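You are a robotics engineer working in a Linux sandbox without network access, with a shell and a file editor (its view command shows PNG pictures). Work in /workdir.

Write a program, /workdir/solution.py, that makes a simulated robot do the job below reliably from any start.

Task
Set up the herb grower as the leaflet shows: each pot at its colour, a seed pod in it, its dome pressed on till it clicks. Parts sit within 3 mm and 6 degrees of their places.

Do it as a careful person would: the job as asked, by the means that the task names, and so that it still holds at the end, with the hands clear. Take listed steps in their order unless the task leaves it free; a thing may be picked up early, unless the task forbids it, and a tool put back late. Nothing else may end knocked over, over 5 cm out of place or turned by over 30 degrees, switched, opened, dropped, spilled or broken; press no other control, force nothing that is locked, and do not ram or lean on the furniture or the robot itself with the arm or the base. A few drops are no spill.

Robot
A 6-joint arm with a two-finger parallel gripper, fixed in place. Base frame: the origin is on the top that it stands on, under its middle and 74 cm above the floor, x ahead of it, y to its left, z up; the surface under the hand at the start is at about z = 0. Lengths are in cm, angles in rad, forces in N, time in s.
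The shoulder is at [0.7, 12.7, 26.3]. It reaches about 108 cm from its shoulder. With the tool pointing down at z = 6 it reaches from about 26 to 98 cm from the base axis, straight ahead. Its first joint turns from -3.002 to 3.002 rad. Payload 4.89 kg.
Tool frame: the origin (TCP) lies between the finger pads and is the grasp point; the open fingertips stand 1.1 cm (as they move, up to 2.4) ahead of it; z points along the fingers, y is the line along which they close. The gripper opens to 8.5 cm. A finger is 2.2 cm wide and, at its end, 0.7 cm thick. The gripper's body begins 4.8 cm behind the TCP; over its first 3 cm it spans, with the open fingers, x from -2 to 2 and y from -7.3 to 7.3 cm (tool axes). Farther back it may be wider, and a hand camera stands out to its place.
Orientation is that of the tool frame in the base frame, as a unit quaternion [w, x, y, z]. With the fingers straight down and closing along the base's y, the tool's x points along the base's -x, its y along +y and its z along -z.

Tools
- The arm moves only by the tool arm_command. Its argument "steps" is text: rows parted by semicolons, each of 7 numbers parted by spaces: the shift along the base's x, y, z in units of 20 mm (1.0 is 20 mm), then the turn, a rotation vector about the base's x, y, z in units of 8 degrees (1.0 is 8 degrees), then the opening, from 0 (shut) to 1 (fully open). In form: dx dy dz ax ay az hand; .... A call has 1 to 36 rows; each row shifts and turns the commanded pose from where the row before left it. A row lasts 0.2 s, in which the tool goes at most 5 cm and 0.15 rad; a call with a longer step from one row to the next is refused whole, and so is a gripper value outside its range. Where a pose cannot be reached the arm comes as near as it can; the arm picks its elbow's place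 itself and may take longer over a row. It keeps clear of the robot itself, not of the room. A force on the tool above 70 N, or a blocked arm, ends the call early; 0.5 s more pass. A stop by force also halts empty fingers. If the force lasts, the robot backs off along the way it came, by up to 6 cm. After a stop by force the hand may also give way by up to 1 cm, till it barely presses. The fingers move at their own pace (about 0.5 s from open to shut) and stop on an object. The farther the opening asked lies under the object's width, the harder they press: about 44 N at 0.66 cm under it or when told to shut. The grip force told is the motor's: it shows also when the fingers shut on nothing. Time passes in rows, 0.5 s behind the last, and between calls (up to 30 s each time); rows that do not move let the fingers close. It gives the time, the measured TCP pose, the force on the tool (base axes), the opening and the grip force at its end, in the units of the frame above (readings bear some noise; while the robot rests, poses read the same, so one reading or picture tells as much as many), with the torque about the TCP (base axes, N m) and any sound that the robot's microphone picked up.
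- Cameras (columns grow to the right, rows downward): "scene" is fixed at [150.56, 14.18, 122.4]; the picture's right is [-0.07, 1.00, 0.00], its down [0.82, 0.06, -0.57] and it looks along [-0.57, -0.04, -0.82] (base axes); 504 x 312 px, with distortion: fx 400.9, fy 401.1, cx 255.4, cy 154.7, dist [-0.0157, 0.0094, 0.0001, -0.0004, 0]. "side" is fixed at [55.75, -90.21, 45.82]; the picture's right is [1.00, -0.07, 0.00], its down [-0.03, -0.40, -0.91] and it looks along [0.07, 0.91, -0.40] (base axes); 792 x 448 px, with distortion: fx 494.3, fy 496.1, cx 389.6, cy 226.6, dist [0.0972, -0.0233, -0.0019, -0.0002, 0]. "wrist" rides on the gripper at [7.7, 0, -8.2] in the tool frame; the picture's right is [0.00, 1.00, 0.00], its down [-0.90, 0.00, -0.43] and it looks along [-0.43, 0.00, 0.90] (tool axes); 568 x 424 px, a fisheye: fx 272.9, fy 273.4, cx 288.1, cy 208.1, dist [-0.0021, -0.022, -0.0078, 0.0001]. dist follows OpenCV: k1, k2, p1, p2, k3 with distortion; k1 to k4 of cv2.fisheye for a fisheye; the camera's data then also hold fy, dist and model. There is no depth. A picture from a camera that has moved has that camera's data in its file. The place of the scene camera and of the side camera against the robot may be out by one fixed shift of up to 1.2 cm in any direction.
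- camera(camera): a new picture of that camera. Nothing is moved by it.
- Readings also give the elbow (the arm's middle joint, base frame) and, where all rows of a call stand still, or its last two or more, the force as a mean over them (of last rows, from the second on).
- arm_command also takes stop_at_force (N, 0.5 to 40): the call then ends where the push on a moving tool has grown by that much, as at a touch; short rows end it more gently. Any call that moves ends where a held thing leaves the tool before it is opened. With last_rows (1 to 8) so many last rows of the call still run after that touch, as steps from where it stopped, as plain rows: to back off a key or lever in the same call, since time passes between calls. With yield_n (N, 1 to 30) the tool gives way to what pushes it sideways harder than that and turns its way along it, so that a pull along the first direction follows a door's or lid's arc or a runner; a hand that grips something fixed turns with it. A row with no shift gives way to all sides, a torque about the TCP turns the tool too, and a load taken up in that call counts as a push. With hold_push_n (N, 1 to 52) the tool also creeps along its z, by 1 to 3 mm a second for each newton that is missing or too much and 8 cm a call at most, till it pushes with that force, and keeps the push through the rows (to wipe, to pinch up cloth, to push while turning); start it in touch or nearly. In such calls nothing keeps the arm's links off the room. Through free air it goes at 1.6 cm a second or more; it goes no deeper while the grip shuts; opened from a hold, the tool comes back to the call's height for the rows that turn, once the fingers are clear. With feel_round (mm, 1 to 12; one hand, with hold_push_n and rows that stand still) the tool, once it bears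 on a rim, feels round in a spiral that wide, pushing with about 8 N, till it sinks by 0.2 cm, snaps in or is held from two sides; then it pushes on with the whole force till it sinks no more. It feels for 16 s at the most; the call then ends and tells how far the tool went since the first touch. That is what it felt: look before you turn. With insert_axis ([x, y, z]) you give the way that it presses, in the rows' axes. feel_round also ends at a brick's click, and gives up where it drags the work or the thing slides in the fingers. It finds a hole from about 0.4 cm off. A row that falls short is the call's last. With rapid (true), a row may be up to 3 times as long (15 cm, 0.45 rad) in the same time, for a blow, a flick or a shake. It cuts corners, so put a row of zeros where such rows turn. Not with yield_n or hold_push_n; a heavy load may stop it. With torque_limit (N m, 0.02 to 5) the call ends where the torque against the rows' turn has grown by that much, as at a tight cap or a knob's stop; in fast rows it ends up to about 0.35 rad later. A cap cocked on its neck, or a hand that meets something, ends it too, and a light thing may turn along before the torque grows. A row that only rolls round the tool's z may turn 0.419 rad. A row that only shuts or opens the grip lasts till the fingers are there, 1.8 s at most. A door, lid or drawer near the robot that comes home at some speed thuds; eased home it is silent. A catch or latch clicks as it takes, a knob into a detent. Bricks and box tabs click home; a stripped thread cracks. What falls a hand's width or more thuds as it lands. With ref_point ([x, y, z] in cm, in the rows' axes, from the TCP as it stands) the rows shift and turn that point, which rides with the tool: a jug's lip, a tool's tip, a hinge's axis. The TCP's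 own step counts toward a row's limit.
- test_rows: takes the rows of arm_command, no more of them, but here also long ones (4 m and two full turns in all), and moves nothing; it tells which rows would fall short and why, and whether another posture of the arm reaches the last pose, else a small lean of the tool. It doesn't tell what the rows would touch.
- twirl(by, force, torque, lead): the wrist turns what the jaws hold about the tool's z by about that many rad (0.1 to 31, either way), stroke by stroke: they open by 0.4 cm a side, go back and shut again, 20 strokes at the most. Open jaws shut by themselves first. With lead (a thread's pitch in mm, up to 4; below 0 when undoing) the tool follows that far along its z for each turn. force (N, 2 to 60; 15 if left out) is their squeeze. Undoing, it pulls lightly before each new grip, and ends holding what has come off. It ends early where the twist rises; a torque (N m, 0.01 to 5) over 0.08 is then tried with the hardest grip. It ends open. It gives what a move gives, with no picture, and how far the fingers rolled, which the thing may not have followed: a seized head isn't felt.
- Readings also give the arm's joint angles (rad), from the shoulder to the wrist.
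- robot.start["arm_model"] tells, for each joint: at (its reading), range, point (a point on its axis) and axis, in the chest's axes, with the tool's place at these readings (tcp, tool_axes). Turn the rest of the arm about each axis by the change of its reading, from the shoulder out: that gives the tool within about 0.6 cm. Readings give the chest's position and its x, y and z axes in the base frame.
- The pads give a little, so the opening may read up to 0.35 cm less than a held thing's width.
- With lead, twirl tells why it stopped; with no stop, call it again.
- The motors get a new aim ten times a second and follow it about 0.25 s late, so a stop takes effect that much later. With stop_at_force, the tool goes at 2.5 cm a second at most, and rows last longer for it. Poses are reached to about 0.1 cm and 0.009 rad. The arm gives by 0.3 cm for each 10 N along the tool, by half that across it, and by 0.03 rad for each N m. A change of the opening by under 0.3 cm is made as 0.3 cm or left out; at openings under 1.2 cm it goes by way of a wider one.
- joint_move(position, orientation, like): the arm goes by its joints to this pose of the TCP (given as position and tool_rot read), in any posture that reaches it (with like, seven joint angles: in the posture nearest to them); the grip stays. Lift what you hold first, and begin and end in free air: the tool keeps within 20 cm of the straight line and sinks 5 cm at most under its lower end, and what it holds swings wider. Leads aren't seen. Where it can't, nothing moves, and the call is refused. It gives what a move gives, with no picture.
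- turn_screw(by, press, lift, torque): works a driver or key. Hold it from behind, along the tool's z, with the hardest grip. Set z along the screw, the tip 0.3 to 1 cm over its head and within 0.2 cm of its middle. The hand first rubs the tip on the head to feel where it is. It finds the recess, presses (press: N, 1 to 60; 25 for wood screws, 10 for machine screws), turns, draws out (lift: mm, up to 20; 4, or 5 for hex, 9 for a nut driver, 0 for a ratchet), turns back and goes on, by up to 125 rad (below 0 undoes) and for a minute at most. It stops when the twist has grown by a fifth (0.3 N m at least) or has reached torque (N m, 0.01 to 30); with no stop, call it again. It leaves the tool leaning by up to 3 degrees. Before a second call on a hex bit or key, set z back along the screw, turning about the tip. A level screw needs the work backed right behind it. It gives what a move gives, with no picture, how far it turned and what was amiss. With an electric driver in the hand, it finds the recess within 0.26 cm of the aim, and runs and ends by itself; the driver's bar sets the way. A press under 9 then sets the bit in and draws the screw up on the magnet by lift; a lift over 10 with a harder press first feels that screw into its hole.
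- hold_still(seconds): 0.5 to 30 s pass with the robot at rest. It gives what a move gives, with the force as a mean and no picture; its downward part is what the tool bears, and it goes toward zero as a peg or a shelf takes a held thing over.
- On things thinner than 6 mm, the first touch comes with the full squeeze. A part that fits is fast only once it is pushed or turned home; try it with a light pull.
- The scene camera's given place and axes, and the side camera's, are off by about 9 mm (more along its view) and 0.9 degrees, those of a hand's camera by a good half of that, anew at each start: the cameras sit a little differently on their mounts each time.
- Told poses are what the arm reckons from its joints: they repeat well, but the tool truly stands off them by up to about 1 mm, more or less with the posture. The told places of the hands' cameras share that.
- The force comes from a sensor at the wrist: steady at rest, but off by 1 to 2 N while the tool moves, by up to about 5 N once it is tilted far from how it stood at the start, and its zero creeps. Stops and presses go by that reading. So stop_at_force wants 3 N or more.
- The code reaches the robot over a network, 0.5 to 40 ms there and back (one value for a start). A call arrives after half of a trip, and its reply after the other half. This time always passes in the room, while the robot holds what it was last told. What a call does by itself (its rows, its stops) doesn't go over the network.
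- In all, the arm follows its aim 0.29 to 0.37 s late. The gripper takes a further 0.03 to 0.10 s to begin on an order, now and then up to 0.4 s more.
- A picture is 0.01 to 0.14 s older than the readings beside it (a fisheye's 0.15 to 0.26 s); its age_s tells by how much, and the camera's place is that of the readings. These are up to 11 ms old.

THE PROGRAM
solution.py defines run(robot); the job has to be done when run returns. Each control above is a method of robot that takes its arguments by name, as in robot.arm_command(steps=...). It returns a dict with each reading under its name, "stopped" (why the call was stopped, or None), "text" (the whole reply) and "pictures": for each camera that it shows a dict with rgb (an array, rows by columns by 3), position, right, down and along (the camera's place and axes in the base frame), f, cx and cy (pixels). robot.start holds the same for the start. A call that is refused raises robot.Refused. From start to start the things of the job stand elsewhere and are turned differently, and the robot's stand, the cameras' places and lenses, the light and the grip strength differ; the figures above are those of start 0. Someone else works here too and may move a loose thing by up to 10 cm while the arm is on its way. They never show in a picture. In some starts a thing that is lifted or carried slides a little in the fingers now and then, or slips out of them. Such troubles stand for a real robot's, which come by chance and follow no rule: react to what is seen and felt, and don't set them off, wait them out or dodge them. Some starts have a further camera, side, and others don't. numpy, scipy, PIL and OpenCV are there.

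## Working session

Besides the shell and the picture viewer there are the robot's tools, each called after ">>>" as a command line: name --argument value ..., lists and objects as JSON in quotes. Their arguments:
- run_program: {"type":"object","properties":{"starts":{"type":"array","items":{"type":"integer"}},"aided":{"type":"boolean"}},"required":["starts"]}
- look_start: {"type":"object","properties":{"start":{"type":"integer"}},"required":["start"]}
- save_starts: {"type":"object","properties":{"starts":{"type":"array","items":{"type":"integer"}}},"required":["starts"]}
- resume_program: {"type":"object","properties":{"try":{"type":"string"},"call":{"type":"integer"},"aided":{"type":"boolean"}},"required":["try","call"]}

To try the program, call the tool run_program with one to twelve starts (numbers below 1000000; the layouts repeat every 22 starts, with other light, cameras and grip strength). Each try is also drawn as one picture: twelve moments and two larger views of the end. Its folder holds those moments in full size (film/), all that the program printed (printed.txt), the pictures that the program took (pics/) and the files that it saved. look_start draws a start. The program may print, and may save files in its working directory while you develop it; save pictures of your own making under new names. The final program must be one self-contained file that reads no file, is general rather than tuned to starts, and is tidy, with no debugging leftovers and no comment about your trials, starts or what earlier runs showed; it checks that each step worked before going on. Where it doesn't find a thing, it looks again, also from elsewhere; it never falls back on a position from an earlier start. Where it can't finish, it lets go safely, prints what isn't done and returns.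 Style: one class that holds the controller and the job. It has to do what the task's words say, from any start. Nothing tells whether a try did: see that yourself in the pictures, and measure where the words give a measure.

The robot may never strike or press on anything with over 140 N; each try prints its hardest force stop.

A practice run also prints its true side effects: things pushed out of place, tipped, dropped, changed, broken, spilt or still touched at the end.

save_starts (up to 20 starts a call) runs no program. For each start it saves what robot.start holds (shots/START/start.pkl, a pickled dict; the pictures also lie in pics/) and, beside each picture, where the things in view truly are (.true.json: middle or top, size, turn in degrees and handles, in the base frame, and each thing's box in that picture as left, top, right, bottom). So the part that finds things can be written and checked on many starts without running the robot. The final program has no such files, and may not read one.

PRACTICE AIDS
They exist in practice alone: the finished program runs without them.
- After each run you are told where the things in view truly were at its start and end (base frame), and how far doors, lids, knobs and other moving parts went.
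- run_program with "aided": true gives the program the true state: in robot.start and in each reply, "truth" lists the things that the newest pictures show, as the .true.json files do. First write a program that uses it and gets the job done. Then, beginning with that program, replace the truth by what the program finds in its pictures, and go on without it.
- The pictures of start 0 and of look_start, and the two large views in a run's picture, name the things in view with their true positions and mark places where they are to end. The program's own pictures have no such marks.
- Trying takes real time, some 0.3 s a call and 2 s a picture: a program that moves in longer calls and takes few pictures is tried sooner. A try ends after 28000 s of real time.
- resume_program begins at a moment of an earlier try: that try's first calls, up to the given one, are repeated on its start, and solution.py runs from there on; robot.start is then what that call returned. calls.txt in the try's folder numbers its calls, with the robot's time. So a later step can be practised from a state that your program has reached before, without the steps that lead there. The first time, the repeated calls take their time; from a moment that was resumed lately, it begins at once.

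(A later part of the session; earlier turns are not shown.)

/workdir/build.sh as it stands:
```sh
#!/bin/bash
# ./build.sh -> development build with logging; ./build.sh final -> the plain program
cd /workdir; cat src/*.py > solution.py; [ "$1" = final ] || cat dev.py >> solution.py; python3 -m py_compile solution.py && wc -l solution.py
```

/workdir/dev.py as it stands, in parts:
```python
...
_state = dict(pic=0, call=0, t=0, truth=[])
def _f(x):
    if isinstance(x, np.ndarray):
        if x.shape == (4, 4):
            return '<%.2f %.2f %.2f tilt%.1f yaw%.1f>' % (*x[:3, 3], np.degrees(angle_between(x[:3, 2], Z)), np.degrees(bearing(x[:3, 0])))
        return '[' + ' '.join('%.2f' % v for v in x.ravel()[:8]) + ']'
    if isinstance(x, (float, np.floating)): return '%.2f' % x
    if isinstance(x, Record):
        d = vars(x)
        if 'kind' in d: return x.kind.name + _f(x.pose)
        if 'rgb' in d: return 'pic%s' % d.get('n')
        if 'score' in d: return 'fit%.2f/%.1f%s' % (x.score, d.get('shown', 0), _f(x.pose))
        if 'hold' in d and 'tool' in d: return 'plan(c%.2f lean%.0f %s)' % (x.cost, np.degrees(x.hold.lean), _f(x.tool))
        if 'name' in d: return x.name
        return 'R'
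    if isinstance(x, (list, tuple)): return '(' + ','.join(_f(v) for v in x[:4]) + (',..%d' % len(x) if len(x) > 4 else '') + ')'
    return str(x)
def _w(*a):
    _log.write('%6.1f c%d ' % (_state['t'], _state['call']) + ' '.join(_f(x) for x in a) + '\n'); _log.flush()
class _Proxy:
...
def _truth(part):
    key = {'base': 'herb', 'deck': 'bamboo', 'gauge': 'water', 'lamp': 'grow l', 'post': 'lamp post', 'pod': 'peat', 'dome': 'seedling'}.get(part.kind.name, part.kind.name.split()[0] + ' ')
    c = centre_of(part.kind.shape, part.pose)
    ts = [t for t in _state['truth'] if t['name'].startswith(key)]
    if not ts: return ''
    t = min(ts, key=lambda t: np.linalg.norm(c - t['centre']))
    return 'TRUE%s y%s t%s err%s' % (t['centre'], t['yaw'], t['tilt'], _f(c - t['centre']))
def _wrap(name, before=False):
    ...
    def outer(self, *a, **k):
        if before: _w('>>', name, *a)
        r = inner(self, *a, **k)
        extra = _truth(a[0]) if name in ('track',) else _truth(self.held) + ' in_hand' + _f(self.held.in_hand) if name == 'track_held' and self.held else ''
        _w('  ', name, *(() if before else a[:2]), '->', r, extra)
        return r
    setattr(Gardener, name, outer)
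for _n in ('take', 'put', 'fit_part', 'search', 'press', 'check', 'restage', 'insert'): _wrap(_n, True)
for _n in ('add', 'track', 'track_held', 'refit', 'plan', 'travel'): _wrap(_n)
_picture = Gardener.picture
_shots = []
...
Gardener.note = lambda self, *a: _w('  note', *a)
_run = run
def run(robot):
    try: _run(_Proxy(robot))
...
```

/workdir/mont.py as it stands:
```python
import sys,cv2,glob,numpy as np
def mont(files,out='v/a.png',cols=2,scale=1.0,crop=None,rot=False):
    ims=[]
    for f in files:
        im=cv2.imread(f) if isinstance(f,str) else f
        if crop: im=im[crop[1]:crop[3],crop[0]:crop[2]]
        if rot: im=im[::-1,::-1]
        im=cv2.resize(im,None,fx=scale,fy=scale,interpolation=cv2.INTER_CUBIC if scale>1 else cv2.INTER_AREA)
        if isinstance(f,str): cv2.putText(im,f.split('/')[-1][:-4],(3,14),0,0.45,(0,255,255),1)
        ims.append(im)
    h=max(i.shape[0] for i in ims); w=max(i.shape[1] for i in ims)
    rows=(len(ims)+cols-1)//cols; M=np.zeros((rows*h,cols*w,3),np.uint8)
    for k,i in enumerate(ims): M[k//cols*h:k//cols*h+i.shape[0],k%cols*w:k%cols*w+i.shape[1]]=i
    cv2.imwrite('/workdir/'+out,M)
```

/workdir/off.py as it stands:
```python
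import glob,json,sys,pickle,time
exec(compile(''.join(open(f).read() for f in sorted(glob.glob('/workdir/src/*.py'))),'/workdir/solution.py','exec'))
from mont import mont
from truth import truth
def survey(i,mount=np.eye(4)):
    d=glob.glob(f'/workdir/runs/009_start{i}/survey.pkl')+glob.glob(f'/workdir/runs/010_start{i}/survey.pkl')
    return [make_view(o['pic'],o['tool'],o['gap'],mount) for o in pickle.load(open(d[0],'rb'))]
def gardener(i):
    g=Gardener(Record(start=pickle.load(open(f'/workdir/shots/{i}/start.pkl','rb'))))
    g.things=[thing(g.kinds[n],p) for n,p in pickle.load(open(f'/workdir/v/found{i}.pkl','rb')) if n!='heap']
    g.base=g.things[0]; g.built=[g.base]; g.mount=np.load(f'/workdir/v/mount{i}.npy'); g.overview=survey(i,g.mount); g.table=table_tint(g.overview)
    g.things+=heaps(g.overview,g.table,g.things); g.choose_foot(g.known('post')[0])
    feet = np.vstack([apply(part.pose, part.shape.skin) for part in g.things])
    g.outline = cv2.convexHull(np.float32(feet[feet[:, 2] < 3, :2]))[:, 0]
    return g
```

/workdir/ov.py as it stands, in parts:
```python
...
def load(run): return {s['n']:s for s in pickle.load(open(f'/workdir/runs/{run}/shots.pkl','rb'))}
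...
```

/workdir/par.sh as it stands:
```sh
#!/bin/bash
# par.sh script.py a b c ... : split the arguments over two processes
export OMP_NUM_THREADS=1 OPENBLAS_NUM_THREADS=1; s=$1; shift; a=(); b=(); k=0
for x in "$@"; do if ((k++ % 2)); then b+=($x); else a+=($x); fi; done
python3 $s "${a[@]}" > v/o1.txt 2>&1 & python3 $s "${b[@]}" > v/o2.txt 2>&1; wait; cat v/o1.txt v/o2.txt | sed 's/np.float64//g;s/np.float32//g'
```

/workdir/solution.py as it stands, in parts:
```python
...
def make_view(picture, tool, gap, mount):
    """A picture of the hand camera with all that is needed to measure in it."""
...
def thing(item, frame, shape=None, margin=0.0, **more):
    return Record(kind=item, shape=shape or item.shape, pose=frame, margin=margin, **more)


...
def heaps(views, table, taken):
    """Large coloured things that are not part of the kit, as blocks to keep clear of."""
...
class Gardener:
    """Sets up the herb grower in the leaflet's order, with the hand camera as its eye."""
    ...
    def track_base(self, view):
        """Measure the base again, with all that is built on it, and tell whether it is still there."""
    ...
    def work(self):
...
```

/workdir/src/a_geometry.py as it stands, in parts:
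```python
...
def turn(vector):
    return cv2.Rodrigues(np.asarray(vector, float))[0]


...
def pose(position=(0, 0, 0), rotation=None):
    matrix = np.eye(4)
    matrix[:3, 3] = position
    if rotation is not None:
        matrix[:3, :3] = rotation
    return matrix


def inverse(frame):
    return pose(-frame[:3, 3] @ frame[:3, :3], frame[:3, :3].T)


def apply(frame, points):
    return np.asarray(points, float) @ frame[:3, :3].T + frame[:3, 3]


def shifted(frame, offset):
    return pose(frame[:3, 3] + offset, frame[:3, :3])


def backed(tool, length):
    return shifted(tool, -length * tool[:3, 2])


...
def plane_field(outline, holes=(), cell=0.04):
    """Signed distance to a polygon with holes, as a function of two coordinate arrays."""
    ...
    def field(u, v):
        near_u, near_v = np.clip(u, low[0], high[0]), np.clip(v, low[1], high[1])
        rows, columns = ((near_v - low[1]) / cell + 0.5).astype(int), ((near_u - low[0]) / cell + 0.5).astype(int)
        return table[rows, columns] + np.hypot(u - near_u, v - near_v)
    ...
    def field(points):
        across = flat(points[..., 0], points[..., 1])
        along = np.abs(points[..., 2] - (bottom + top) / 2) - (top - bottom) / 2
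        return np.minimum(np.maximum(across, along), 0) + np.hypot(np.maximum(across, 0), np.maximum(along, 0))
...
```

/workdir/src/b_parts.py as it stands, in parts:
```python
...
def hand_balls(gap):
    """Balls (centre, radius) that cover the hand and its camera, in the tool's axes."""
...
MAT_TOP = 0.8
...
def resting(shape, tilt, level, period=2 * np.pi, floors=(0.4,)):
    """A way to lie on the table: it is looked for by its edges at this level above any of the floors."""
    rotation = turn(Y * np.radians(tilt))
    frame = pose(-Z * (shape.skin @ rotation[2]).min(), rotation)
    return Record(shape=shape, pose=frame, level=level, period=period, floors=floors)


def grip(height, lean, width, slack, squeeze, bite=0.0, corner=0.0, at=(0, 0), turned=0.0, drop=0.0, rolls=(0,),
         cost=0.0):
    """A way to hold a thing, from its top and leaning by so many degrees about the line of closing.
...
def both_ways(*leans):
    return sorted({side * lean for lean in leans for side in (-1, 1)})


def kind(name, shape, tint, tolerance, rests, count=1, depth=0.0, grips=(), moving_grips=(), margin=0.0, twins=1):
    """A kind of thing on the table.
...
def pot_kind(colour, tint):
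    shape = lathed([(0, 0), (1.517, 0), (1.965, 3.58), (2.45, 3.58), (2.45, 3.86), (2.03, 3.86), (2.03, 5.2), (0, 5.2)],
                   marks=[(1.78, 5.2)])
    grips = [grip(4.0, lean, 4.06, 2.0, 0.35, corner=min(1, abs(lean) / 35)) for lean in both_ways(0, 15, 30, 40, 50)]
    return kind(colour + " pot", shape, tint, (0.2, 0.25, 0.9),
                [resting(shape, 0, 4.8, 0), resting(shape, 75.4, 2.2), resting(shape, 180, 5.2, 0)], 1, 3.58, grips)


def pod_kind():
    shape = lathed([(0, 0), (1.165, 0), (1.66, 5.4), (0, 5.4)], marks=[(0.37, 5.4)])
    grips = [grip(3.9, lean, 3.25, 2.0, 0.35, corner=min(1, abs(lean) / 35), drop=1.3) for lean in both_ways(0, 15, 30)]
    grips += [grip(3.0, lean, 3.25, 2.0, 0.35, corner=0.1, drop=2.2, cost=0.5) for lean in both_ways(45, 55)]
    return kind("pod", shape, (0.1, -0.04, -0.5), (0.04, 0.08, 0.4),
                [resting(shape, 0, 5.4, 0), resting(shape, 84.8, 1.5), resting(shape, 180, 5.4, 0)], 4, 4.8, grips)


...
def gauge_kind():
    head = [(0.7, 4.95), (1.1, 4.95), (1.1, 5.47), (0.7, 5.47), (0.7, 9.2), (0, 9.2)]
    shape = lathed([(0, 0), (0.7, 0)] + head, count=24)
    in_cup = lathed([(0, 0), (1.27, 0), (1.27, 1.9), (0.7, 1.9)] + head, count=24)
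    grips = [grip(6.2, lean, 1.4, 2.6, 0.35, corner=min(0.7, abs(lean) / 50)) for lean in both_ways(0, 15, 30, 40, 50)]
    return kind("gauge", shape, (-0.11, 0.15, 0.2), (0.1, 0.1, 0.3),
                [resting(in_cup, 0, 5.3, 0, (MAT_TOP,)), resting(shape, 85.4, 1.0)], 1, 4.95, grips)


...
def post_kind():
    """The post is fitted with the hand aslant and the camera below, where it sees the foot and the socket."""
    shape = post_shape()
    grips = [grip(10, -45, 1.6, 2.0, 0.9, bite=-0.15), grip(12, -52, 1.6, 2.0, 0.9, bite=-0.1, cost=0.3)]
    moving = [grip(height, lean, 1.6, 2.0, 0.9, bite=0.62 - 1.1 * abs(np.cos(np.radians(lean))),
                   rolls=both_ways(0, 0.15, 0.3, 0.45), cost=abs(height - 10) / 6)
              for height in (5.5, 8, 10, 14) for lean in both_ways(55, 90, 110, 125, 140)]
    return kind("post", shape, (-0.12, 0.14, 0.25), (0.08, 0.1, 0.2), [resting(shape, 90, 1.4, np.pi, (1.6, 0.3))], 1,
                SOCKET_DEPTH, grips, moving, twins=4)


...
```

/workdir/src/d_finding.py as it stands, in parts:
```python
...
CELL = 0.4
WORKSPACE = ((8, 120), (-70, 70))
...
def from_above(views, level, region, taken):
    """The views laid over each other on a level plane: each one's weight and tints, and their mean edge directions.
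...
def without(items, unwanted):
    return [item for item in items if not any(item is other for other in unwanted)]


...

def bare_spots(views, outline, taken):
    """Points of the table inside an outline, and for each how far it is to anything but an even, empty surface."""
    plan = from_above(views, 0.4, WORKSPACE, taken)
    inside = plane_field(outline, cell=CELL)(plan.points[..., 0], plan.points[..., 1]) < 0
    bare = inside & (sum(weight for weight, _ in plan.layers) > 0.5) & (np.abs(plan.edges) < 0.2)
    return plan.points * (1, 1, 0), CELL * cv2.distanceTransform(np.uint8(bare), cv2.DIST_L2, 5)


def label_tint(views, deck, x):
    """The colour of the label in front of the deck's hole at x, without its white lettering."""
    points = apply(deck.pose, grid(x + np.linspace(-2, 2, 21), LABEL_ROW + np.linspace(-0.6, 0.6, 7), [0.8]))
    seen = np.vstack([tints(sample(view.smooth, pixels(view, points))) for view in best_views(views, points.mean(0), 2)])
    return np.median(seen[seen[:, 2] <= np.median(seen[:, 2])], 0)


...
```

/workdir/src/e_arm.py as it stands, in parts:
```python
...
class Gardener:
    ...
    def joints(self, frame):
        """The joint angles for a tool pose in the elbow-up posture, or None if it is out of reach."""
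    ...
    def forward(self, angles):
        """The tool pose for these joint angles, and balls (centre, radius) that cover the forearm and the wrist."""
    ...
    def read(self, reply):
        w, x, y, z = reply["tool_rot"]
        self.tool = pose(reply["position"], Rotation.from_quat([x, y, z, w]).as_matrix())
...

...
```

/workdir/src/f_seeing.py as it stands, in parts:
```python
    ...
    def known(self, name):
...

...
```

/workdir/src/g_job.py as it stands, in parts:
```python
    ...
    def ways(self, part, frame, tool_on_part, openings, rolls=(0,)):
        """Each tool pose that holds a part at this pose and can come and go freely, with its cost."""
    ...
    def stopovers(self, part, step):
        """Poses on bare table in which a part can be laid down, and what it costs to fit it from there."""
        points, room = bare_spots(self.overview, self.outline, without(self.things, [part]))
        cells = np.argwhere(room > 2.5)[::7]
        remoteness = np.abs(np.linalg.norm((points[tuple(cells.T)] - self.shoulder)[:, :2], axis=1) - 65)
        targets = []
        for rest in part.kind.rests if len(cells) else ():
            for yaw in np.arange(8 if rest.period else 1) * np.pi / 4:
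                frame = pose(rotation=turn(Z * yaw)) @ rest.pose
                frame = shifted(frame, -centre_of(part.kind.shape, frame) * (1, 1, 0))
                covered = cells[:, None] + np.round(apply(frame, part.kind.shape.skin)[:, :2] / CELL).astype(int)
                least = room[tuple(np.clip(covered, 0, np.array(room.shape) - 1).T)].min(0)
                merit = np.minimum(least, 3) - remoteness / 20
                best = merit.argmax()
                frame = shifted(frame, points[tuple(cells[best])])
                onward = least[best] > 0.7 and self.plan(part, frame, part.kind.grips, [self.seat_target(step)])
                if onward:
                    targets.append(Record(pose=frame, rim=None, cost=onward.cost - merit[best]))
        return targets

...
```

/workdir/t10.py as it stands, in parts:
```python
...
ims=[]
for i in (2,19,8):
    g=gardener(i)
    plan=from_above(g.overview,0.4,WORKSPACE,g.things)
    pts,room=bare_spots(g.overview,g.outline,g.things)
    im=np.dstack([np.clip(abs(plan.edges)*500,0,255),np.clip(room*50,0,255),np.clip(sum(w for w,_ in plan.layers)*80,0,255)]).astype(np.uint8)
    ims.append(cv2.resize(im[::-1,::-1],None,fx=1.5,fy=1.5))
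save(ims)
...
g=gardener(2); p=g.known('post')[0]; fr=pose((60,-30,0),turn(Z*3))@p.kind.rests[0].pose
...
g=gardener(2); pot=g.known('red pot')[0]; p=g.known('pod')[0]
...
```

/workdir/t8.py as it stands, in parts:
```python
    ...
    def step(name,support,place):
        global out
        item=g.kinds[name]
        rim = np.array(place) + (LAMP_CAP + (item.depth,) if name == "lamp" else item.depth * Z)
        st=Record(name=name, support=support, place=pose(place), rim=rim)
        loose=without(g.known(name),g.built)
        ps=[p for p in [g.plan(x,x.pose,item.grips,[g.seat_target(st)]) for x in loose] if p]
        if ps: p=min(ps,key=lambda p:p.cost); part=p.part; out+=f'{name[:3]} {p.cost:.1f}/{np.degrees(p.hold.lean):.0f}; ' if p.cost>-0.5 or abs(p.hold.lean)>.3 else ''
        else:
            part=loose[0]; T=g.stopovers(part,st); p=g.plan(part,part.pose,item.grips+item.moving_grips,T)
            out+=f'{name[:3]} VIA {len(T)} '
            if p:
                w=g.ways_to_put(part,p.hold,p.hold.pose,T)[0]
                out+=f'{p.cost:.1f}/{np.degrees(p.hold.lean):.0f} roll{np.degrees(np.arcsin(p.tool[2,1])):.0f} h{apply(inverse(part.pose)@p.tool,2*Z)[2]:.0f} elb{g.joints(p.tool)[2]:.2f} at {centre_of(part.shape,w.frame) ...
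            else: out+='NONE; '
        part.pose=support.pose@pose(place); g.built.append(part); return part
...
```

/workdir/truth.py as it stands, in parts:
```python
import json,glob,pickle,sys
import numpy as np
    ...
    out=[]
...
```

View /workdir/v/a.png

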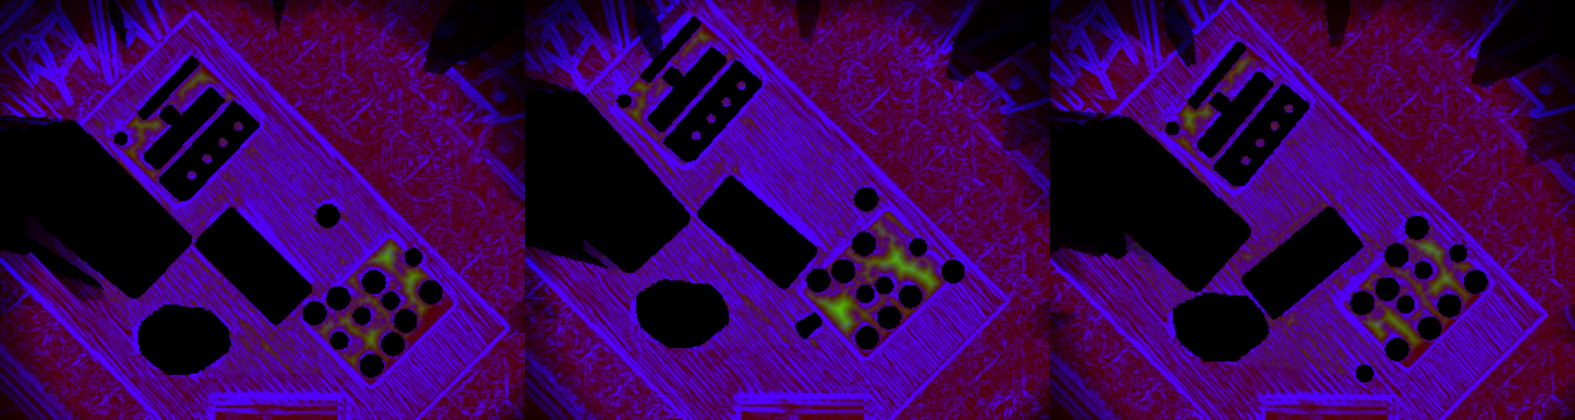

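```bash
cd /workdir && python3 - <<'EOF'
p='src/d_finding.py'; s=open(p).read()
s=s[:s.index('def bare_spots')]+'''def bare_spots(views, table, outline, taken):
    """Points of the table inside an outline, and for each how far it is to anything but the bare table top."""
    plan = from_above(views, 0.4, WORKSPACE, taken)
    inside = plane_field(outline, cell=CELL)(plan.points[..., 0], plan.points[..., 1]) < 0
    wooden = sum(weight * (np.linalg.norm((tint - table)[..., :2], axis=-1) < 0.13) for weight, tint in plan.layers)
    bare = inside & (cv2.blur(wooden, (3, 3)) > 0.5)
    return plan.points * (1, 1, 0), CELL * cv2.distanceTransform(np.uint8(bare), cv2.DIST_L2, 5)


'''+s[s.index('def label_tint'):]
open(p,'w').write(s)
p='src/g_job.py'; s=open(p).read()
s=s.replace("bare_spots(self.overview, self.outline","bare_spots(self.overview, self.table, self.outline")
open(p,'w').write(s)
p='src/b_parts.py'; s=open(p).read()
s=s.replace('''    return kind(colour + " pot", shape, tint, (0.2, 0.25, 0.9),
                [resting(shape, 0, 4.8, 0), resting(shape, 75.4, 2.2), resting(shape, 180, 5.2, 0)], 1, 3.58, grips)''',
'''    moving = [grip(1.8, lean, 3.7, 2.0, 0.4, bite=0.4) for lean in both_ways(75, 100, 125, 140)]
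    return kind(colour + " pot", shape, tint, (0.2, 0.25, 0.9),
                [resting(shape, 0, 4.8, 0), resting(shape, 75.4, 2.2), resting(shape, 180, 5.2, 0)], 1, 3.58, grips, moving)''')
s=s.replace('''    return kind("pod", shape, (0.1, -0.04, -0.5), (0.04, 0.08, 0.4),
                [resting(shape, 0, 5.4, 0), resting(shape, 84.8, 1.5), resting(shape, 180, 5.4, 0)], 4, 4.8, grips)''',
'''    moving = [grip(3.0, lean, 3.05, 2.0, 0.35, bite=0.5 - abs(np.cos(np.radians(lean)))) for lean in both_ways(70, 90, 110, 135)]
    return kind("pod", shape, (0.1, -0.04, -0.5), (0.04, 0.08, 0.4),
                [resting(shape, 0, 5.4, 0), resting(shape, 84.8, 1.5), resting(shape, 180, 5.4, 0)], 4, 4.8, grips, moving)''')
s=s.replace('''    return kind("gauge", shape, (-0.11, 0.15, 0.2), (0.1, 0.1, 0.3),
                [resting(in_cup, 0, 5.3, 0, (MAT_TOP,)), resting(shape, 85.4, 1.0)], 1, 4.95, grips)''',
'''    moving = [grip(3.3, lean, 1.4, 2.6, 0.35, bite=0.6 - abs(np.cos(np.radians(lean)))) for lean in both_ways(90, 120)]
    return kind("gauge", shape, (-0.11, 0.15, 0.2), (0.1, 0.1, 0.3),
                [resting(in_cup, 0, 5.3, 0, (MAT_TOP,)), resting(shape, 85.4, 1.0)], 1, 4.95, grips, moving)''')
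open(p,'w').write(s)
s=open('t10.py').read(); s=s[:s.index('def why')].replace("g.overview,g.outline","g.overview,g.table,g.outline").replace("abs(plan.edges)*500","abs(plan.edges)*200").replace("(2,19,8)","(2,19,8,5,11,16)").replace("fx=1.5,fy=1.5","fx=1.2,fy=1.2"); open('t10b.py','w').write(s)
EOF
python3 t10b.py; sed -i 's/if p.cost>-0.5 or abs/if p.cost>0.5 or abs/' t8.py; ./par.sh t8.py $(seq 0 21)
```

```text
0: gpyr pur -0.2/-40; pod 0.0/30; pos VIA 7 2.1/-110 roll27 h14 elb0.27 at [71. -5.] dir0; lam -0.4/24;  15s
2: gpyr pos VIA 7 -2.6/-110 roll2 h10 elb0.60 at [70. 10.] dir-45;  17s
4: gpyr pos VIA 6 0.8/-110 roll19 h8 elb0.27 at [71.  4.] dir-45;  17s
6: gpyr pos VIA 7 -0.7/-110 roll10 h10 elb0.38 at [69. -7.] dir0;  17s
8: gpyr pod -0.4/30; pos VIA 6 -1.7/-110 roll3 h10 elb0.33 at [71.  6.] dir-45;  16s
10: gpyr pos VIA 7 -0.0/-125 roll1 h5 elb0.30 at [71.  4.] dir45;  16s
12: gpyr pos VIA 7 -2.6/-110 roll1 h10 elb0.59 at [71. -8.] dir0;  16s
14: gpyr pos VIA 7 -2.4/-110 roll2 h10 elb0.72 at [71.  4.] dir-45;  16s
16: gpyr pos VIA 6 -3.4/-90 roll2 h10 elb0.64 at [ 70. -14.] dir45;  16s
18: gpyr gau -1.3/-30; pos VIA 8 2.4/-110 roll27 h14 elb0.21 at [71. -4.] dir0; lam -0.4/-24;  15s
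20: gpyr pos VIA 6 1.7/-125 roll19 h14 elb0.23 at [71. -2.] dir0; lam -0.4/24;  16s
1: gpyr pod VIA 9 -3.1/110 roll0 h3 elb2.54 at [70. -8.] dir-135; pos VIA 8 -3.0/-90 roll2 h10 elb0.52 at [71. -6.] dir-45;  17s
3: gpyr pos VIA 7 -2.5/-110 roll2 h10 elb0.63 at [71.  5.] dir-45;  18s
5: gpyr pod -0.5/30; pos VIA 7 -2.2/-110 roll1 h10 elb0.44 at [71. -5.] dir0;  16s
7: gpyr gau -1.3/-30; pos VIA 8 NONE; lam -0.3/24;  16s
9: gpyr pod -0.3/30; pos VIA 8 2.2/-125 roll26 h14 elb0.28 at [71. -5.] dir0; lam -0.9/-24;  15s
11: gpyr pos VIA 8 -2.3/-110 roll2 h10 elb0.51 at [71. -4.] dir0;  16s
13: gpyr pod VIA 9 -3.1/110 roll0 h3 elb2.55 at [71. -5.] dir-135; pos VIA 6 -1.0/-90 roll19 h10 elb0.60 at [71. -5.] dir0;  16s
15: gpyr pos VIA 8 -1.3/-110 roll11 h10 elb0.52 at [71. -6.] dir0;  16s
17: gpyr pod VIA 9 -3.1/110 roll0 h3 elb2.51 at [71. -6.] dir-135; pos VIA 7 NONE; lam -0.3/24;  16s
19: gpyr gau -1.4/-30; pod VIA 9 -3.2/70 roll-15 h3 elb2.79 at [70. -9.] dir0; pos VIA 7 NONE; lam -0.1/24;  16s
21: gpyr pos VIA 7 -2.2/-110 roll2 h10 elb0.46 at [70. -8.] dir0;  16s
```

View /workdir/v/a.png

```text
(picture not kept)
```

```bash
cd /workdir && cat > t11.py <<'EOF'
from off import *
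for i in map(int,sys.argv[1:]):
    g=gardener(i); p=g.known('post')[0]; g.limits[2,0]=0.01
    g.things=[t for t in g.things if t.kind.name not in('deck','gauge')]
    out=f'{i}: '
    for roll in (0,.15,.3,.45,.6):
      for hs in ((1.0,),(5.5,)):
        best=(0,)
        for h in hs:
            for lean in both_ways(110,120,130,140,150,160):
                hold=grip(h,lean,1.6,2.0,.9,bite=0.62 - 1.1 * abs(np.cos(np.radians(lean))))
                for w in g.ways(p,p.pose,hold.pose,(1.6,3.6),(roll,-roll)):
                    e=min(g.joints(t)[2] for t in (w.tool,backed(w.tool,7),shifted(w.tool,3*Z)))
                    if e>best[0]: best=(round(e,2),h,lean)
        out+=f'r{roll} {best} '
    print(out)
EOF
./par.sh t11.py 0 4 7 9 10 17 18 19 20 6; python3 -c "
from off import *
g=gardener(2); print(g.limits.round(2), g.hand_length,g.upper_arm,g.forearm,g.side_step,g.wrist_step,g.shoulder)
print(pickle.load(open('shots/2/start.pkl','rb'))['arm_model']['range'])"
```

```text
0: r0 ((0.11), 1.0, 130) r0 (0,) r0.15 ((0.47), 1.0, 120) r0.15 (0,) r0.3 ((0.68), 1.0, 120) r0.3 (0,) r0.45 ((0.82), 1.0, 120) r0.45 (0,) r0.6 (0,) r0.6 (0,) 
7: r0 (0,) r0 (0,) r0.15 (0,) r0.15 (0,) r0.3 ((0.3), 1.0, -110) r0.3 (0,) r0.45 ((0.58), 1.0, -110) r0.45 (0,) r0.6 (0,) r0.6 (0,) 
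10: r0 ((0.47), 1.0, 120) r0 ((0.35), 5.5, 130) r0.15 ((0.7), 1.0, -120) r0.15 (0,) r0.3 ((0.85), 1.0, 120) r0.3 (0,) r0.45 ((0.96), 1.0, 120) r0.45 (0,) r0.6 (0,) r0.6 (0,) 
18: r0 (0,) r0 (0,) r0.15 (0,) r0.15 (0,) r0.3 ((0.27), 1.0, -110) r0.3 (0,) r0.45 ((0.57), 1.0, 110) r0.45 (0,) r0.6 (0,) r0.6 (0,) 
20: r0 ((0.42), 1.0, 120) r0 ((0.28), 5.5, -130) r0.15 ((0.66), 1.0, 120) r0.15 (0,) r0.3 ((0.82), 1.0, 120) r0.3 (0,) r0.45 ((0.93), 1.0, 120) r0.45 (0,) r0.6 (0,) r0.6 (0,) 
4: r0 (0,) r0 (0,) r0.15 (0,) r0.15 (0,) r0.3 (0,) r0.3 (0,) r0.45 (0,) r0.45 (0,) r0.6 (0,) r0.6 (0,) 
9: r0 (0,) r0 (0,) r0.15 ((0.45), 1.0, 120) r0.15 ((0.27), 5.5, -130) r0.3 ((0.67), 1.0, 120) r0.3 (0,) r0.45 ((0.81), 1.0, 120) r0.45 (0,) r0.6 ((0.9), 1.0, 110) r0.6 (0,) 
17: r0 (0,) r0 (0,) r0.15 ((0.19), 1.0, -120) r0.15 (0,) r0.3 ((0.53), 1.0, -120) r0.3 (0,) r0.45 ((0.7), 1.0, -120) r0.45 (0,) r0.6 ((0.8), 1.0, 120) r0.6 (0,) 
19: r0 (0,) r0 (0,) r0.15 ((0.15), 1.0, 130) r0.15 (0,) r0.3 ((0.49), 1.0, -120) r0.3 (0,) r0.45 ((0.66), 1.0, 120) r0.45 (0,) r0.6 (0,) r0.6 (0,) 
6: r0 ((0.45), 1.0, -120) r0 ((0.37), 5.5, -130) r0.15 ((0.7), 1.0, -120) r0.15 (0,) r0.3 ((0.86), 1.0, 120) r0.3 (0,) r0.45 ((0.99), 1.0, 110) r0.45 (0,) r0.6 (0,) r0.6 (0,) 
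[[-2.91  2.91]
 [-1.6   1.89]
 [ 0.2   2.8 ]
 [-1.09  4.7 ]
 [ 0.35  2.79]
 [-3.    3.  ]] 24.202153 42.503122331899064 39.198776662878025 13.403381999999999 9.992655999999998 [ 6.   0.  26.3]
[[-2.96706, 2.96706], [-1.65806, 1.95477], [0.0, 0.0], [0.03491, 2.86234], [-1.15192, 4.76475], [-2.96706, 2.96706], [-3.05433, 3.05433]]
```

```bash
cd /workdir && cat > t12.py <<'EOF'
from off import *
for i in (4,7,18):
  g=gardener(i); p=g.known('post')[0]; g.limits[2,0]=0.01
  g.things=[t for t in g.things if t.kind.name not in('deck','gauge')]
  print(i,p.pose[:3,3].round(1),(inverse(p.pose)@g.known('lamp')[0].pose)[:3,3].round(1), [(t.kind.name,t.pose[:2,3].round()) for t in g.things if t.kind.name in('leaflet','heap')])
  for h in (1.0,5.5):
   for lean in (-120,120):
    hold=grip(h,lean,1.6,2.0,.9,bite=0.62 - 1.1 * abs(np.cos(np.radians(lean))))
    for roll in (-.45,-.3,.3,.45):
     for tw in p.kind.twins:
      tool=p.pose@tw@pose(rotation=turn(Z*roll))@hold.pose
      if tool[2,2]>-.25 or abs(tool[2,1])>.6 or g.joints(tool) is None: continue
      b=hand_balls(3.6); W=apply(tool,b[:,:3]); A=g.forward(g.joints(tool))[1]; W=np.vstack([W,A[:,:3]]); r=np.r_[b[:,3],A[:,3]]
      o=[(round(float((x.shape.field(apply(inverse(x.pose),W))-r).min()),2),x.kind.name,int((x.shape.field(apply(inverse(x.pose),W))-r).argmin())) for x in without(g.things,[p])]
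      print('  ',h,lean,roll,'elb %.2f'%g.joints(tool)[2],'floor %.2f'%((W[:,2]-r).min()-.8),min(o))
EOF
python3 t12.py
```

```text
4 [97.5 36.4  2.3] [ 0.4 -8.2  1. ] [('leaflet', array([74., 38.])), ('heap', array([36., 27.]))]
   1.0 -120 0.3 elb 0.64 floor 0.41 (-0.64, 'lamp', 52)
   1.0 -120 0.45 elb 0.79 floor 0.12 (-0.86, 'lamp', 52)
   1.0 120 0.3 elb 0.64 floor 0.41 (-0.64, 'lamp', 23)
   1.0 120 0.45 elb 0.79 floor 0.12 (-0.86, 'lamp', 23)
   5.5 -120 0.3 elb 0.49 floor 0.41 (-1.0, 'lamp', 55)
   5.5 -120 0.45 elb 0.66 floor 0.12 (-1.46, 'lamp', 55)
   5.5 120 0.3 elb 0.49 floor 0.41 (-1.0, 'lamp', 22)
   5.5 120 0.45 elb 0.66 floor 0.12 (-1.46, 'lamp', 22)
7 [99.  38.4  2.3] [ 0.5 -8.2  5.1] [('leaflet', array([77., 41.])), ('heap', array([36., 27.]))]
   1.0 -120 0.3 elb 0.29 floor 0.39 (2.25, 'lamp', 31)
   1.0 -120 0.45 elb 0.55 floor 0.09 (2.09, 'lamp', 55)
   1.0 120 0.3 elb 0.29 floor 0.39 (2.25, 'lamp', 10)
   1.0 120 0.45 elb 0.55 floor 0.09 (2.09, 'lamp', 22)
   5.5 -120 0.45 elb 0.44 floor 0.09 (-1.22, 'lamp', 52)
   5.5 120 0.45 elb 0.44 floor 0.09 (-1.22, 'lamp', 23)
18 [99.9 35.1  2.3] [ 0.5 -8.1  5.1] [('leaflet', array([78., 42.])), ('heap', array([36., 28.]))]
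   1.0 -120 0.3 elb 0.19 floor 0.43 (2.25, 'lamp', 31)
   1.0 -120 0.45 elb 0.51 floor 0.14 (2.06, 'lamp', 55)
   1.0 120 0.3 elb 0.19 floor 0.43 (2.25, 'lamp', 10)
   1.0 120 0.45 elb 0.51 floor 0.14 (2.06, 'lamp', 22)
   5.5 -120 0.45 elb 0.44 floor 0.14 (-1.18, 'lamp', 52)
   5.5 120 0.45 elb 0.44 floor 0.14 (-1.18, 'lamp', 23)
```

```bash
cd /workdir && python3 - <<'EOF'
p='src/b_parts.py'; s=open(p).read()
s=s.replace("cost=abs(height - 10) / 6)","cost=abs(height - 10) / 12)").replace("for height in (5.5, 8, 10, 14) for lean in both_ways(55, 90, 110, 125, 140)]","for height in (1.8, 5.5, 8, 10, 14) for lean in both_ways(55, 90, 110, 120, 135)]")
open(p,'w').write(s)
p='dev.py'; s=open(p).read()
s=s.replace("""            if 'x' in d: pass\n""","")
s=s.replace("if 'score' in d: return 'fit%.2f/%.1f%s' % (x.score, d.get('shown', 0), _f(x.pose))","if 'score' in d: return 'fit%.2f%s' % (x.score, _f(x.pose))")
s=s.replace("return 'plan(c%.2f lean%.0f %s)' % (x.cost, np.degrees(x.hold.lean), _f(x.tool))","return 'plan(%s c%.2f lean%.0f %s)' % (_f(x.part), x.cost, np.degrees(x.hold.lean), _f(x.tool))")
s=s.replace("""        extra = _truth(a[0]) if name in ('track',) else""","""        extra = _truth(a[0]) if name in ('track', 'seated') else""")
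s=s[:s.index("for _n in ('take'")]+'''for _n in ('take', 'install', 'search', 'press', 'insert', 'lay_down', 'find_base', 'lose', 'let_go'): _wrap(_n, True)
for _n in ('add', 'track', 'track_held', 'track_seat', 'track_base', 'seated', 'read_labels', 'travel'): _wrap(_n)
'''+s[s.index("_picture = Gardener.picture"):]
s=s.replace('''_run = run
''','''_install = Gardener.install
_saved = []
_RESUME = None
def _inst(self, name, support, place):
    k = len(_saved)
    if _RESUME and k < _RESUME['k']:
        _saved.append(None); return self.built[k + 1]
    _saved.append(dict(k=k, name=name, call=_state['call'], mount=self.mount, table=self.table, outline=self.outline, opening=self.opening,
                       things=[(t.kind.name, t.pose, t.shape is not t.kind.shape) for t in self.things],
                       built=[[t is b for t in self.things].index(True) for b in self.built]))
    pickle.dump(_saved, open('steps.pkl', 'wb'))
    return _install(self, name, support, place)
Gardener.install = _inst
_run = run
''')
open(p,'w').write(s)
open('res.py','w').write('''"""res.py RUN K : solution.py that resumes RUN at its K-th install (0 deck,1 gauge,2-5 pots,6-9 pods,10-13 domes,14 post,15 lamp)"""
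import sys,pickle,base64,glob,zlib,numpy as np,cv2
run,k=sys.argv[1],int(sys.argv[2]); n=int(run.split('start')[1])
S=pickle.load(open(f'runs/{run}/steps.pkl','rb'))[k]
st=pickle.load(open(f'shots/{n%22}/start.pkl','rb')); st={a:v for a,v in st.items() if a not in('truth','text')}
w=dict(st['pictures']['wrist']); w['rgb']=None; st['pictures']={'wrist':w}
shots=pickle.load(open(f'runs/{run}/shots.pkl','rb'))[:13]; files=sorted(glob.glob(f'runs/{run}/pics/*wrist.png'))
pics=[(dict(position=s['told'][:3,3],right=s['told'][:3,0],down=s['told'][:3,1],along=s['told'][:3,2],f=s['focal'][0],fy=s['focal'][1],cx=s['centre'][0],cy=s['centre'][1],dist=s['dist']),cv2.imencode('.jpg',cv2.imread(files[s['n']]),[1,60])[1].tobytes(),s['tool'],s['gap']) for s in shots[:10]]
blob=base64.b64encode(zlib.compress(pickle.dumps((st,S,pics)))).decode()
open('solution.py','w').write(''.join(open(f).read() for f in sorted(glob.glob('src/*.py')))+open('dev.py').read()+f\'\'\'
def run(robot):
    global _RESUME
    import base64,zlib
    st,S,pics=pickle.loads(zlib.decompress(base64.b64decode("{blob}"))); _RESUME=S
    p=_Proxy(robot); now=p.start; p.start=st
    g=Gardener(p); g.read(now if 'position' in now else p.hold_still(seconds=0.5)); g.opening=S['opening']; g.mount,g.table,g.outline=S['mount'],S['table'],S['outline']
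    g.overview=[make_view(dict(d,rgb=cv2.imdecode(np.frombuffer(j,np.uint8),1)[...,::-1]),t,gap,g.mount) for d,j,t,gap in pics]
    T=[None if n=='heap' else thing(g.kinds[n],P,g.kinds[n].rests[0].shape if r else None) for n,P,r in S['things']]
    g.built=[T[j] for j in S['built']]; g.base=g.built[0]; g.things=[t for t in T if t]; g.things+=heaps(g.overview,g.table,g.things)
    g.take_stock=lambda:None; g.read_labels=lambda:['green pot','purple pot','yellow pot','red pot']
    try: g.work()
    except Exception: _w(traceback.format_exc()); print(traceback.format_exc()[-400:])
\'\'\')
print('resume',run,'at call',S['call'],S['name'])
''')
EOF
cat > lg.sh <<'EOF'
#!/bin/bash
# lg.sh run from-regex count [nth] [width]: compact log
sed -E "s/\|?joints allow a turn[^]]*\]\|?//; s/mean force: [^]]*\]//; s/the force on the tool changed by as much as was asked.*/FORCE/; s/'stop_at_force'/saf/; s/^ *[0-9.]+ //; s/  +/ /g" runs/$1/log.txt | grep -v "travel.*True\|track_base.*True\|install ->\|take -> True\|insert -> True\|let_go\|>> insert" | awk -v p="$2" -v s="${4:-1}" '$0~p{k++} k>=s' | head -${3:-40} | cut -c1-${5:-170}
EOF
./par.sh t8.py 0 4 7 9 10 17 18 19 20 6 | sed 's/.*pos VIA//'; ./build.sh
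```

```text
 7 -0.4/-120 roll10 h2 elb0.44 at [71. -5.] dir45; lam -0.4/24;  13s
 8 1.2/-110 roll27 h2 elb0.56 at [71. -4.] dir45; lam -0.3/24;  14s
 7 -1.3/-120 roll1 h2 elb0.44 at [71.  4.] dir45;  13s
 8 1.2/-110 roll27 h2 elb0.56 at [71.  4.] dir45; lam -0.4/-24;  13s
 6 -1.0/-120 roll1 h2 elb0.38 at [71. -5.] dir45; lam -0.4/24;  15s
 6 0.7/-110 roll19 h8 elb0.27 at [71.  4.] dir-45;  14s
 8 -0.5/-120 roll9 h2 elb0.42 at [71. -5.] dir45; lam -0.9/-24;  13s
 7 0.4/-120 roll17 h2 elb0.49 at [71. -3.] dir45; lam -0.3/24;  13s
 7 0.5/-110 roll19 h2 elb0.39 at [69. -9.] dir0; lam -0.1/24;  14s
 7 -1.3/-110 roll10 h2 elb0.65 at [71. -2.] dir45;  15s
1517 solution.py
```

>>> run_program --starts '[2,7,19,0]' --aided true

```text
start 2: the program ran to its end; ended at 693 s after 453 calls; force stops 0; side effects: herb dome is still touched; picture: runs/014_start2/film.png
truly, at the start (base frame, cm): herb grower base middle [48.8, 2.1, 3.5], turned 45.0 degrees; bamboo deck middle [79.1, 14.1, 2.0], turned 136.0 degrees; water gauge middle [83.0, 37.7, 5.4], turned -134.0 degrees; green net pot middle [40.2, -20.4, 3.4], turned -125.0 degrees; peat seed pod middle [35.5, -26.7, 3.5], turned 65.0 degrees; purple net pot middle [62.5, -17.6, 2.6], turned -116.0 degrees; peat seed pod middle [51.1, -40.4, 3.5], turned -44.0 degrees; yellow net pot middle [36.1, -14.1, 3.4], turned -172.0 degrees; peat seed pod middle [28.9, -20.7, 3.5], turned 61.0 degrees; red net pot middle [44.6, -29.9, 3.4], turned 130.0 degrees; peat seed pod middle [39.6, -34.4, 3.5], turned -135.0 degrees; lamp post middle [96.3, 24.9, 2.4], turned 46.0 degrees; grow lamp middle [87.1, 22.4, 3.4], turned -44.0 degrees; seedling dome middle [27.9, -34.6, 2.5], turned -135.0 degrees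; seedling dome middle [41.8, -44.9, 2.5], turned 98.0 degrees; seedling dome middle [22.3, -28.9, 2.5], turned -135.0 degrees
truly, at the end (base frame, cm): herb grower base middle [48.8, 2.1, 3.5], turned 45.0 degrees; bamboo deck middle [49.9, 0.9, 6.6], turned 45.0 degrees; water gauge middle [59.1, 9.0, 6.6], turned -148.0 degrees; green net pot middle [41.9, -5.9, 6.0], turned -93.0 degrees; peat seed pod middle [41.9, -6.1, 6.5], turned 104.0 degrees; purple net pot middle [46.1, -1.7, 6.0], turned -147.0 degrees; peat seed pod middle [50.3, 2.4, 6.5], turned 0.0 degrees; yellow net pot middle [50.3, 2.6, 6.0], turned -112.0 degrees; peat seed pod middle [54.7, 6.7, 6.5], turned 120.0 degrees; red net pot middle [54.7, 6.8, 6.0], turned -157.0 degrees; peat seed pod middle [46.1, -1.9, 6.5], turned -73.0 degrees; lamp post middle [96.3, 24.9, 2.4], turned 46.0 degrees; grow lamp middle [87.1, 22.4, 3.4], turned -44.0 degrees; seedling dome middle [41.9, -5.9, 9.0], turned -120.0 degrees; seedling dome middle [41.8, -44.9, 2.5], turned 98.0 degrees; seedling dome middle [22.3, -28.9, 2.5], turned -135.0 degrees
in work
    self.install("dome", pot, (0, 0, 3.9))
    ~~~~~~~~~~~~^^^^^^^^^^^^^^^^^^^^^^^^^^
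  File "solution.py", line 1512, in _inst
    return _install(self, name, support, place)
  File "solution.py", line 1484, in outer
    r = inner(self, *a, **k)
  File "solution.py", line 1408, in install
    raise RuntimeError(f"the {name} could not be fitted")
RuntimeError: the dome could not be fitted

start 7: the program ran to its end; ended at 876 s after 537 calls; force stops 0; side effects: herb dome is still touched; picture: runs/014_start7/film.png
truly, at the start (base frame, cm): herb grower base middle [55.5, 9.0, 3.5], turned 51.0 degrees; bamboo deck middle [87.1, 22.1, 2.0], turned 129.0 degrees; water gauge middle [93.7, 45.0, 5.4], turned -141.0 degrees; green net pot middle [48.1, -15.5, 3.4], turned -135.0 degrees; peat seed pod middle [40.2, -21.3, 3.5], turned 169.0 degrees; purple net pot middle [63.0, -28.2, 3.4], turned -29.0 degrees; peat seed pod middle [60.0, -36.6, 2.7], turned 41.0 degrees; yellow net pot middle [42.3, -5.5, 3.4], turned 41.0 degrees; peat seed pod middle [38.5, -12.2, 3.5], turned -173.0 degrees; red net pot middle [53.7, -21.2, 3.4], turned -135.0 degrees; peat seed pod middle [48.7, -24.0, 3.5], turned 45.0 degrees; lamp post middle [105.5, 30.7, 2.4], turned 39.0 degrees; grow lamp middle [96.0, 29.4, 3.4], turned -51.0 degrees; seedling dome middle [36.1, -27.6, 2.5], turned -135.0 degrees; seedling dome middle [42.1, -51.1, 1.7], turned 128.0 degrees; seedling dome middle [30.4, -21.9, 2.5], turned -135.0 degrees
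truly, at the end (base frame, cm): herb grower base middle [55.5, 9.0, 3.5], turned 51.0 degrees; bamboo deck middle [56.5, 8.1, 6.6], turned 51.0 degrees; water gauge middle [64.8, 17.0, 6.6], turned -163.0 degrees; green net pot middle [49.4, 0.4, 6.0], turned -114.0 degrees; peat seed pod middle [52.8, 5.1, 6.5], turned -144.0 degrees; purple net pot middle [53.0, 5.1, 6.0], turned -9.0 degrees; peat seed pod middle [56.7, 9.5, 6.5], turned 99.0 degrees; yellow net pot middle [56.8, 9.6, 6.0], turned 21.0 degrees; peat seed pod middle [60.5, 14.2, 6.5], turned -129.0 degrees; red net pot middle [60.6, 14.3, 6.0], turned -114.0 degrees; peat seed pod middle [49.3, 0.4, 6.5], turned 65.0 degrees; lamp post middle [105.4, 30.7, 2.4], turned 39.0 degrees; grow lamp middle [96.0, 29.4, 3.4], turned -51.0 degrees; seedling dome middle [53.0, 5.1, 9.0], turned -69.0 degrees; seedling dome middle [56.8, 9.6, 9.0], turned -124.0 degrees; seedling dome middle [39.9, 22.8, 43.5], turned -29.0 degrees
in work
    self.install("dome", pot, (0, 0, 3.9))
    ~~~~~~~~~~~~^^^^^^^^^^^^^^^^^^^^^^^^^^
  File "solution.py", line 1512, in _inst
    return _install(self, name, support, place)
  File "solution.py", line 1484, in outer
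    r = inner(self, *a, **k)
  File "solution.py", line 1408, in install
    raise RuntimeError(f"the {name} could not be fitted")
RuntimeError: the dome could not be fitted

start 19: the program ran to its end; ended at 827 s after 521 calls; force stops 0; side effects: herb dome is still touched; picture: runs/014_start19/film.png
truly, at the start (base frame, cm): herb grower base middle [57.7, 7.9, 3.5], turned 50.0 degrees; bamboo deck middle [89.6, 19.7, 2.0], turned 138.0 degrees; water gauge middle [92.8, 43.4, 5.4], turned -132.0 degrees; green net pot middle [47.4, -15.0, 3.4], turned -136.0 degrees; peat seed pod middle [41.2, -20.9, 3.5], turned -136.0 degrees; purple net pot middle [66.5, -21.1, 2.6], turned -48.0 degrees; peat seed pod middle [53.7, -34.9, 3.5], turned 162.0 degrees; yellow net pot middle [44.7, -8.3, 3.4], turned -61.0 degrees; peat seed pod middle [32.9, -5.9, 1.4], turned 38.0 degrees; red net pot middle [54.6, -20.5, 3.4], turned 79.0 degrees; peat seed pod middle [43.5, -25.9, 3.5], turned 10.0 degrees; lamp post middle [106.5, 31.0, 2.4], turned 48.0 degrees; grow lamp middle [97.3, 28.3, 3.4], turned -42.0 degrees; seedling dome middle [35.1, -26.8, 2.5], turned -136.0 degrees; seedling dome middle [47.4, -44.0, 2.3], turned 135.0 degrees; seedling dome middle [29.6, -21.0, 2.5], turned -136.0 degrees
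truly, at the end (base frame, cm): herb grower base middle [57.7, 7.9, 3.5], turned 50.0 degrees; bamboo deck middle [58.8, 7.0, 6.6], turned 50.0 degrees; water gauge middle [67.3, 15.8, 6.6], turned -157.0 degrees; green net pot middle [51.5, -0.5, 6.0], turned -169.0 degrees; peat seed pod middle [58.9, 8.7, 6.5], turned -85.0 degrees; purple net pot middle [55.4, 4.1, 6.0], turned -10.0 degrees; peat seed pod middle [51.4, -0.6, 6.5], turned -176.0 degrees; yellow net pot middle [59.1, 8.8, 6.0], turned -70.0 degrees; peat seed pod middle [63.0, 13.2, 6.5], turned 167.0 degrees; red net pot middle [63.1, 13.2, 6.0], turned 114.0 degrees; peat seed pod middle [55.6, 4.0, 6.5], turned 63.0 degrees; lamp post middle [106.5, 31.0, 2.4], turned 48.0 degrees; grow lamp middle [97.3, 28.3, 3.4], turned -42.0 degrees; seedling dome middle [23.8, 12.0, 31.7], turned -19.0 degrees; seedling dome middle [51.5, -0.5, 9.0], turned 142.0 degrees; seedling dome middle [29.6, -21.0, 2.5], turned -136.0 degrees
in work
    self.install("dome", pot, (0, 0, 3.9))
    ~~~~~~~~~~~~^^^^^^^^^^^^^^^^^^^^^^^^^^
  File "solution.py", line 1512, in _inst
    return _install(self, name, support, place)
  File "solution.py", line 1484, in outer
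    r = inner(self, *a, **k)
  File "solution.py", line 1408, in install
    raise RuntimeError(f"the {name} could not be fitted")
RuntimeError: the dome could not be fitted

start 0: the program ran to its end; ended at 930 s after 624 calls; force stops 0; side effects: none; picture: runs/014_start0/film.png
truly, at the start (base frame, cm): herb grower base middle [56.3, 8.7, 3.5], turned 45.0 degrees; bamboo deck middle [86.7, 20.3, 2.0], turned 138.0 degrees; water gauge middle [90.1, 43.9, 5.4], turned -132.0 degrees; green net pot middle [48.1, -15.5, 3.4], turned -135.0 degrees; peat seed pod middle [44.1, -20.0, 3.5], turned -52.0 degrees; purple net pot middle [67.8, -22.2, 2.1], turned 133.0 degrees; peat seed pod middle [56.2, -34.8, 3.5], turned 124.0 degrees; yellow net pot middle [42.6, -6.6, 3.4], turned 10.0 degrees; peat seed pod middle [20.4, -5.6, 2.7], turned 6.0 degrees; red net pot middle [53.7, -21.2, 3.4], turned -135.0 degrees; peat seed pod middle [51.6, -29.1, 3.5], turned 86.0 degrees; lamp post middle [103.7, 31.4, 2.4], turned 48.0 degrees; grow lamp middle [94.5, 28.8, 3.4], turned -42.0 degrees; seedling dome middle [38.9, -26.3, 2.5], turned -47.0 degrees; seedling dome middle [45.3, -40.9, 2.5], turned -175.0 degrees; seedling dome middle [31.5, -20.4, 2.5], turned 51.0 degrees
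truly, at the end (base frame, cm): herb grower base middle [56.3, 8.7, 3.5], turned 45.0 degrees; bamboo deck middle [57.4, 7.6, 6.6], turned 45.0 degrees; water gauge middle [66.6, 15.7, 6.6], turned -162.0 degrees; green net pot middle [49.4, 0.8, 6.0], turned -151.0 degrees; peat seed pod middle [49.3, 0.6, 6.5], turned -14.0 degrees; purple net pot middle [53.8, 4.9, 6.0], turned 46.0 degrees; peat seed pod middle [53.7, 4.8, 6.5], turned 161.0 degrees; yellow net pot middle [57.8, 9.2, 6.0], turned 9.0 degrees; peat seed pod middle [62.4, 13.4, 6.5], turned 40.0 degrees; red net pot middle [62.2, 13.5, 6.0], turned -105.0 degrees; peat seed pod middle [57.8, 9.2, 6.5], turned 145.0 degrees; lamp post middle [103.7, 31.4, 2.4], turned 48.0 degrees; grow lamp middle [94.5, 28.8, 3.4], turned -42.0 degrees; seedling dome middle [49.4, 0.8, 9.0], turned -16.0 degrees; seedling dome middle [53.8, 4.9, 9.0], turned -133.0 degrees; seedling dome middle [61.2, 12.5, 9.7], turned 166.0 degrees
 "solution.py", line 1512, in _inst
    return _install(self, name, support, place)
  File "solution.py", line 1484, in outer
    r = inner(self, *a, **k)
  File "solution.py", line 1396, in install
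    if self.held or self.fetch(step):
                    ~~~~~~~~~~^^^^^^
  File "solution.py", line 1365, in fetch
    raise RuntimeError(f"no {step.name} was found")
RuntimeError: no dome was found
```

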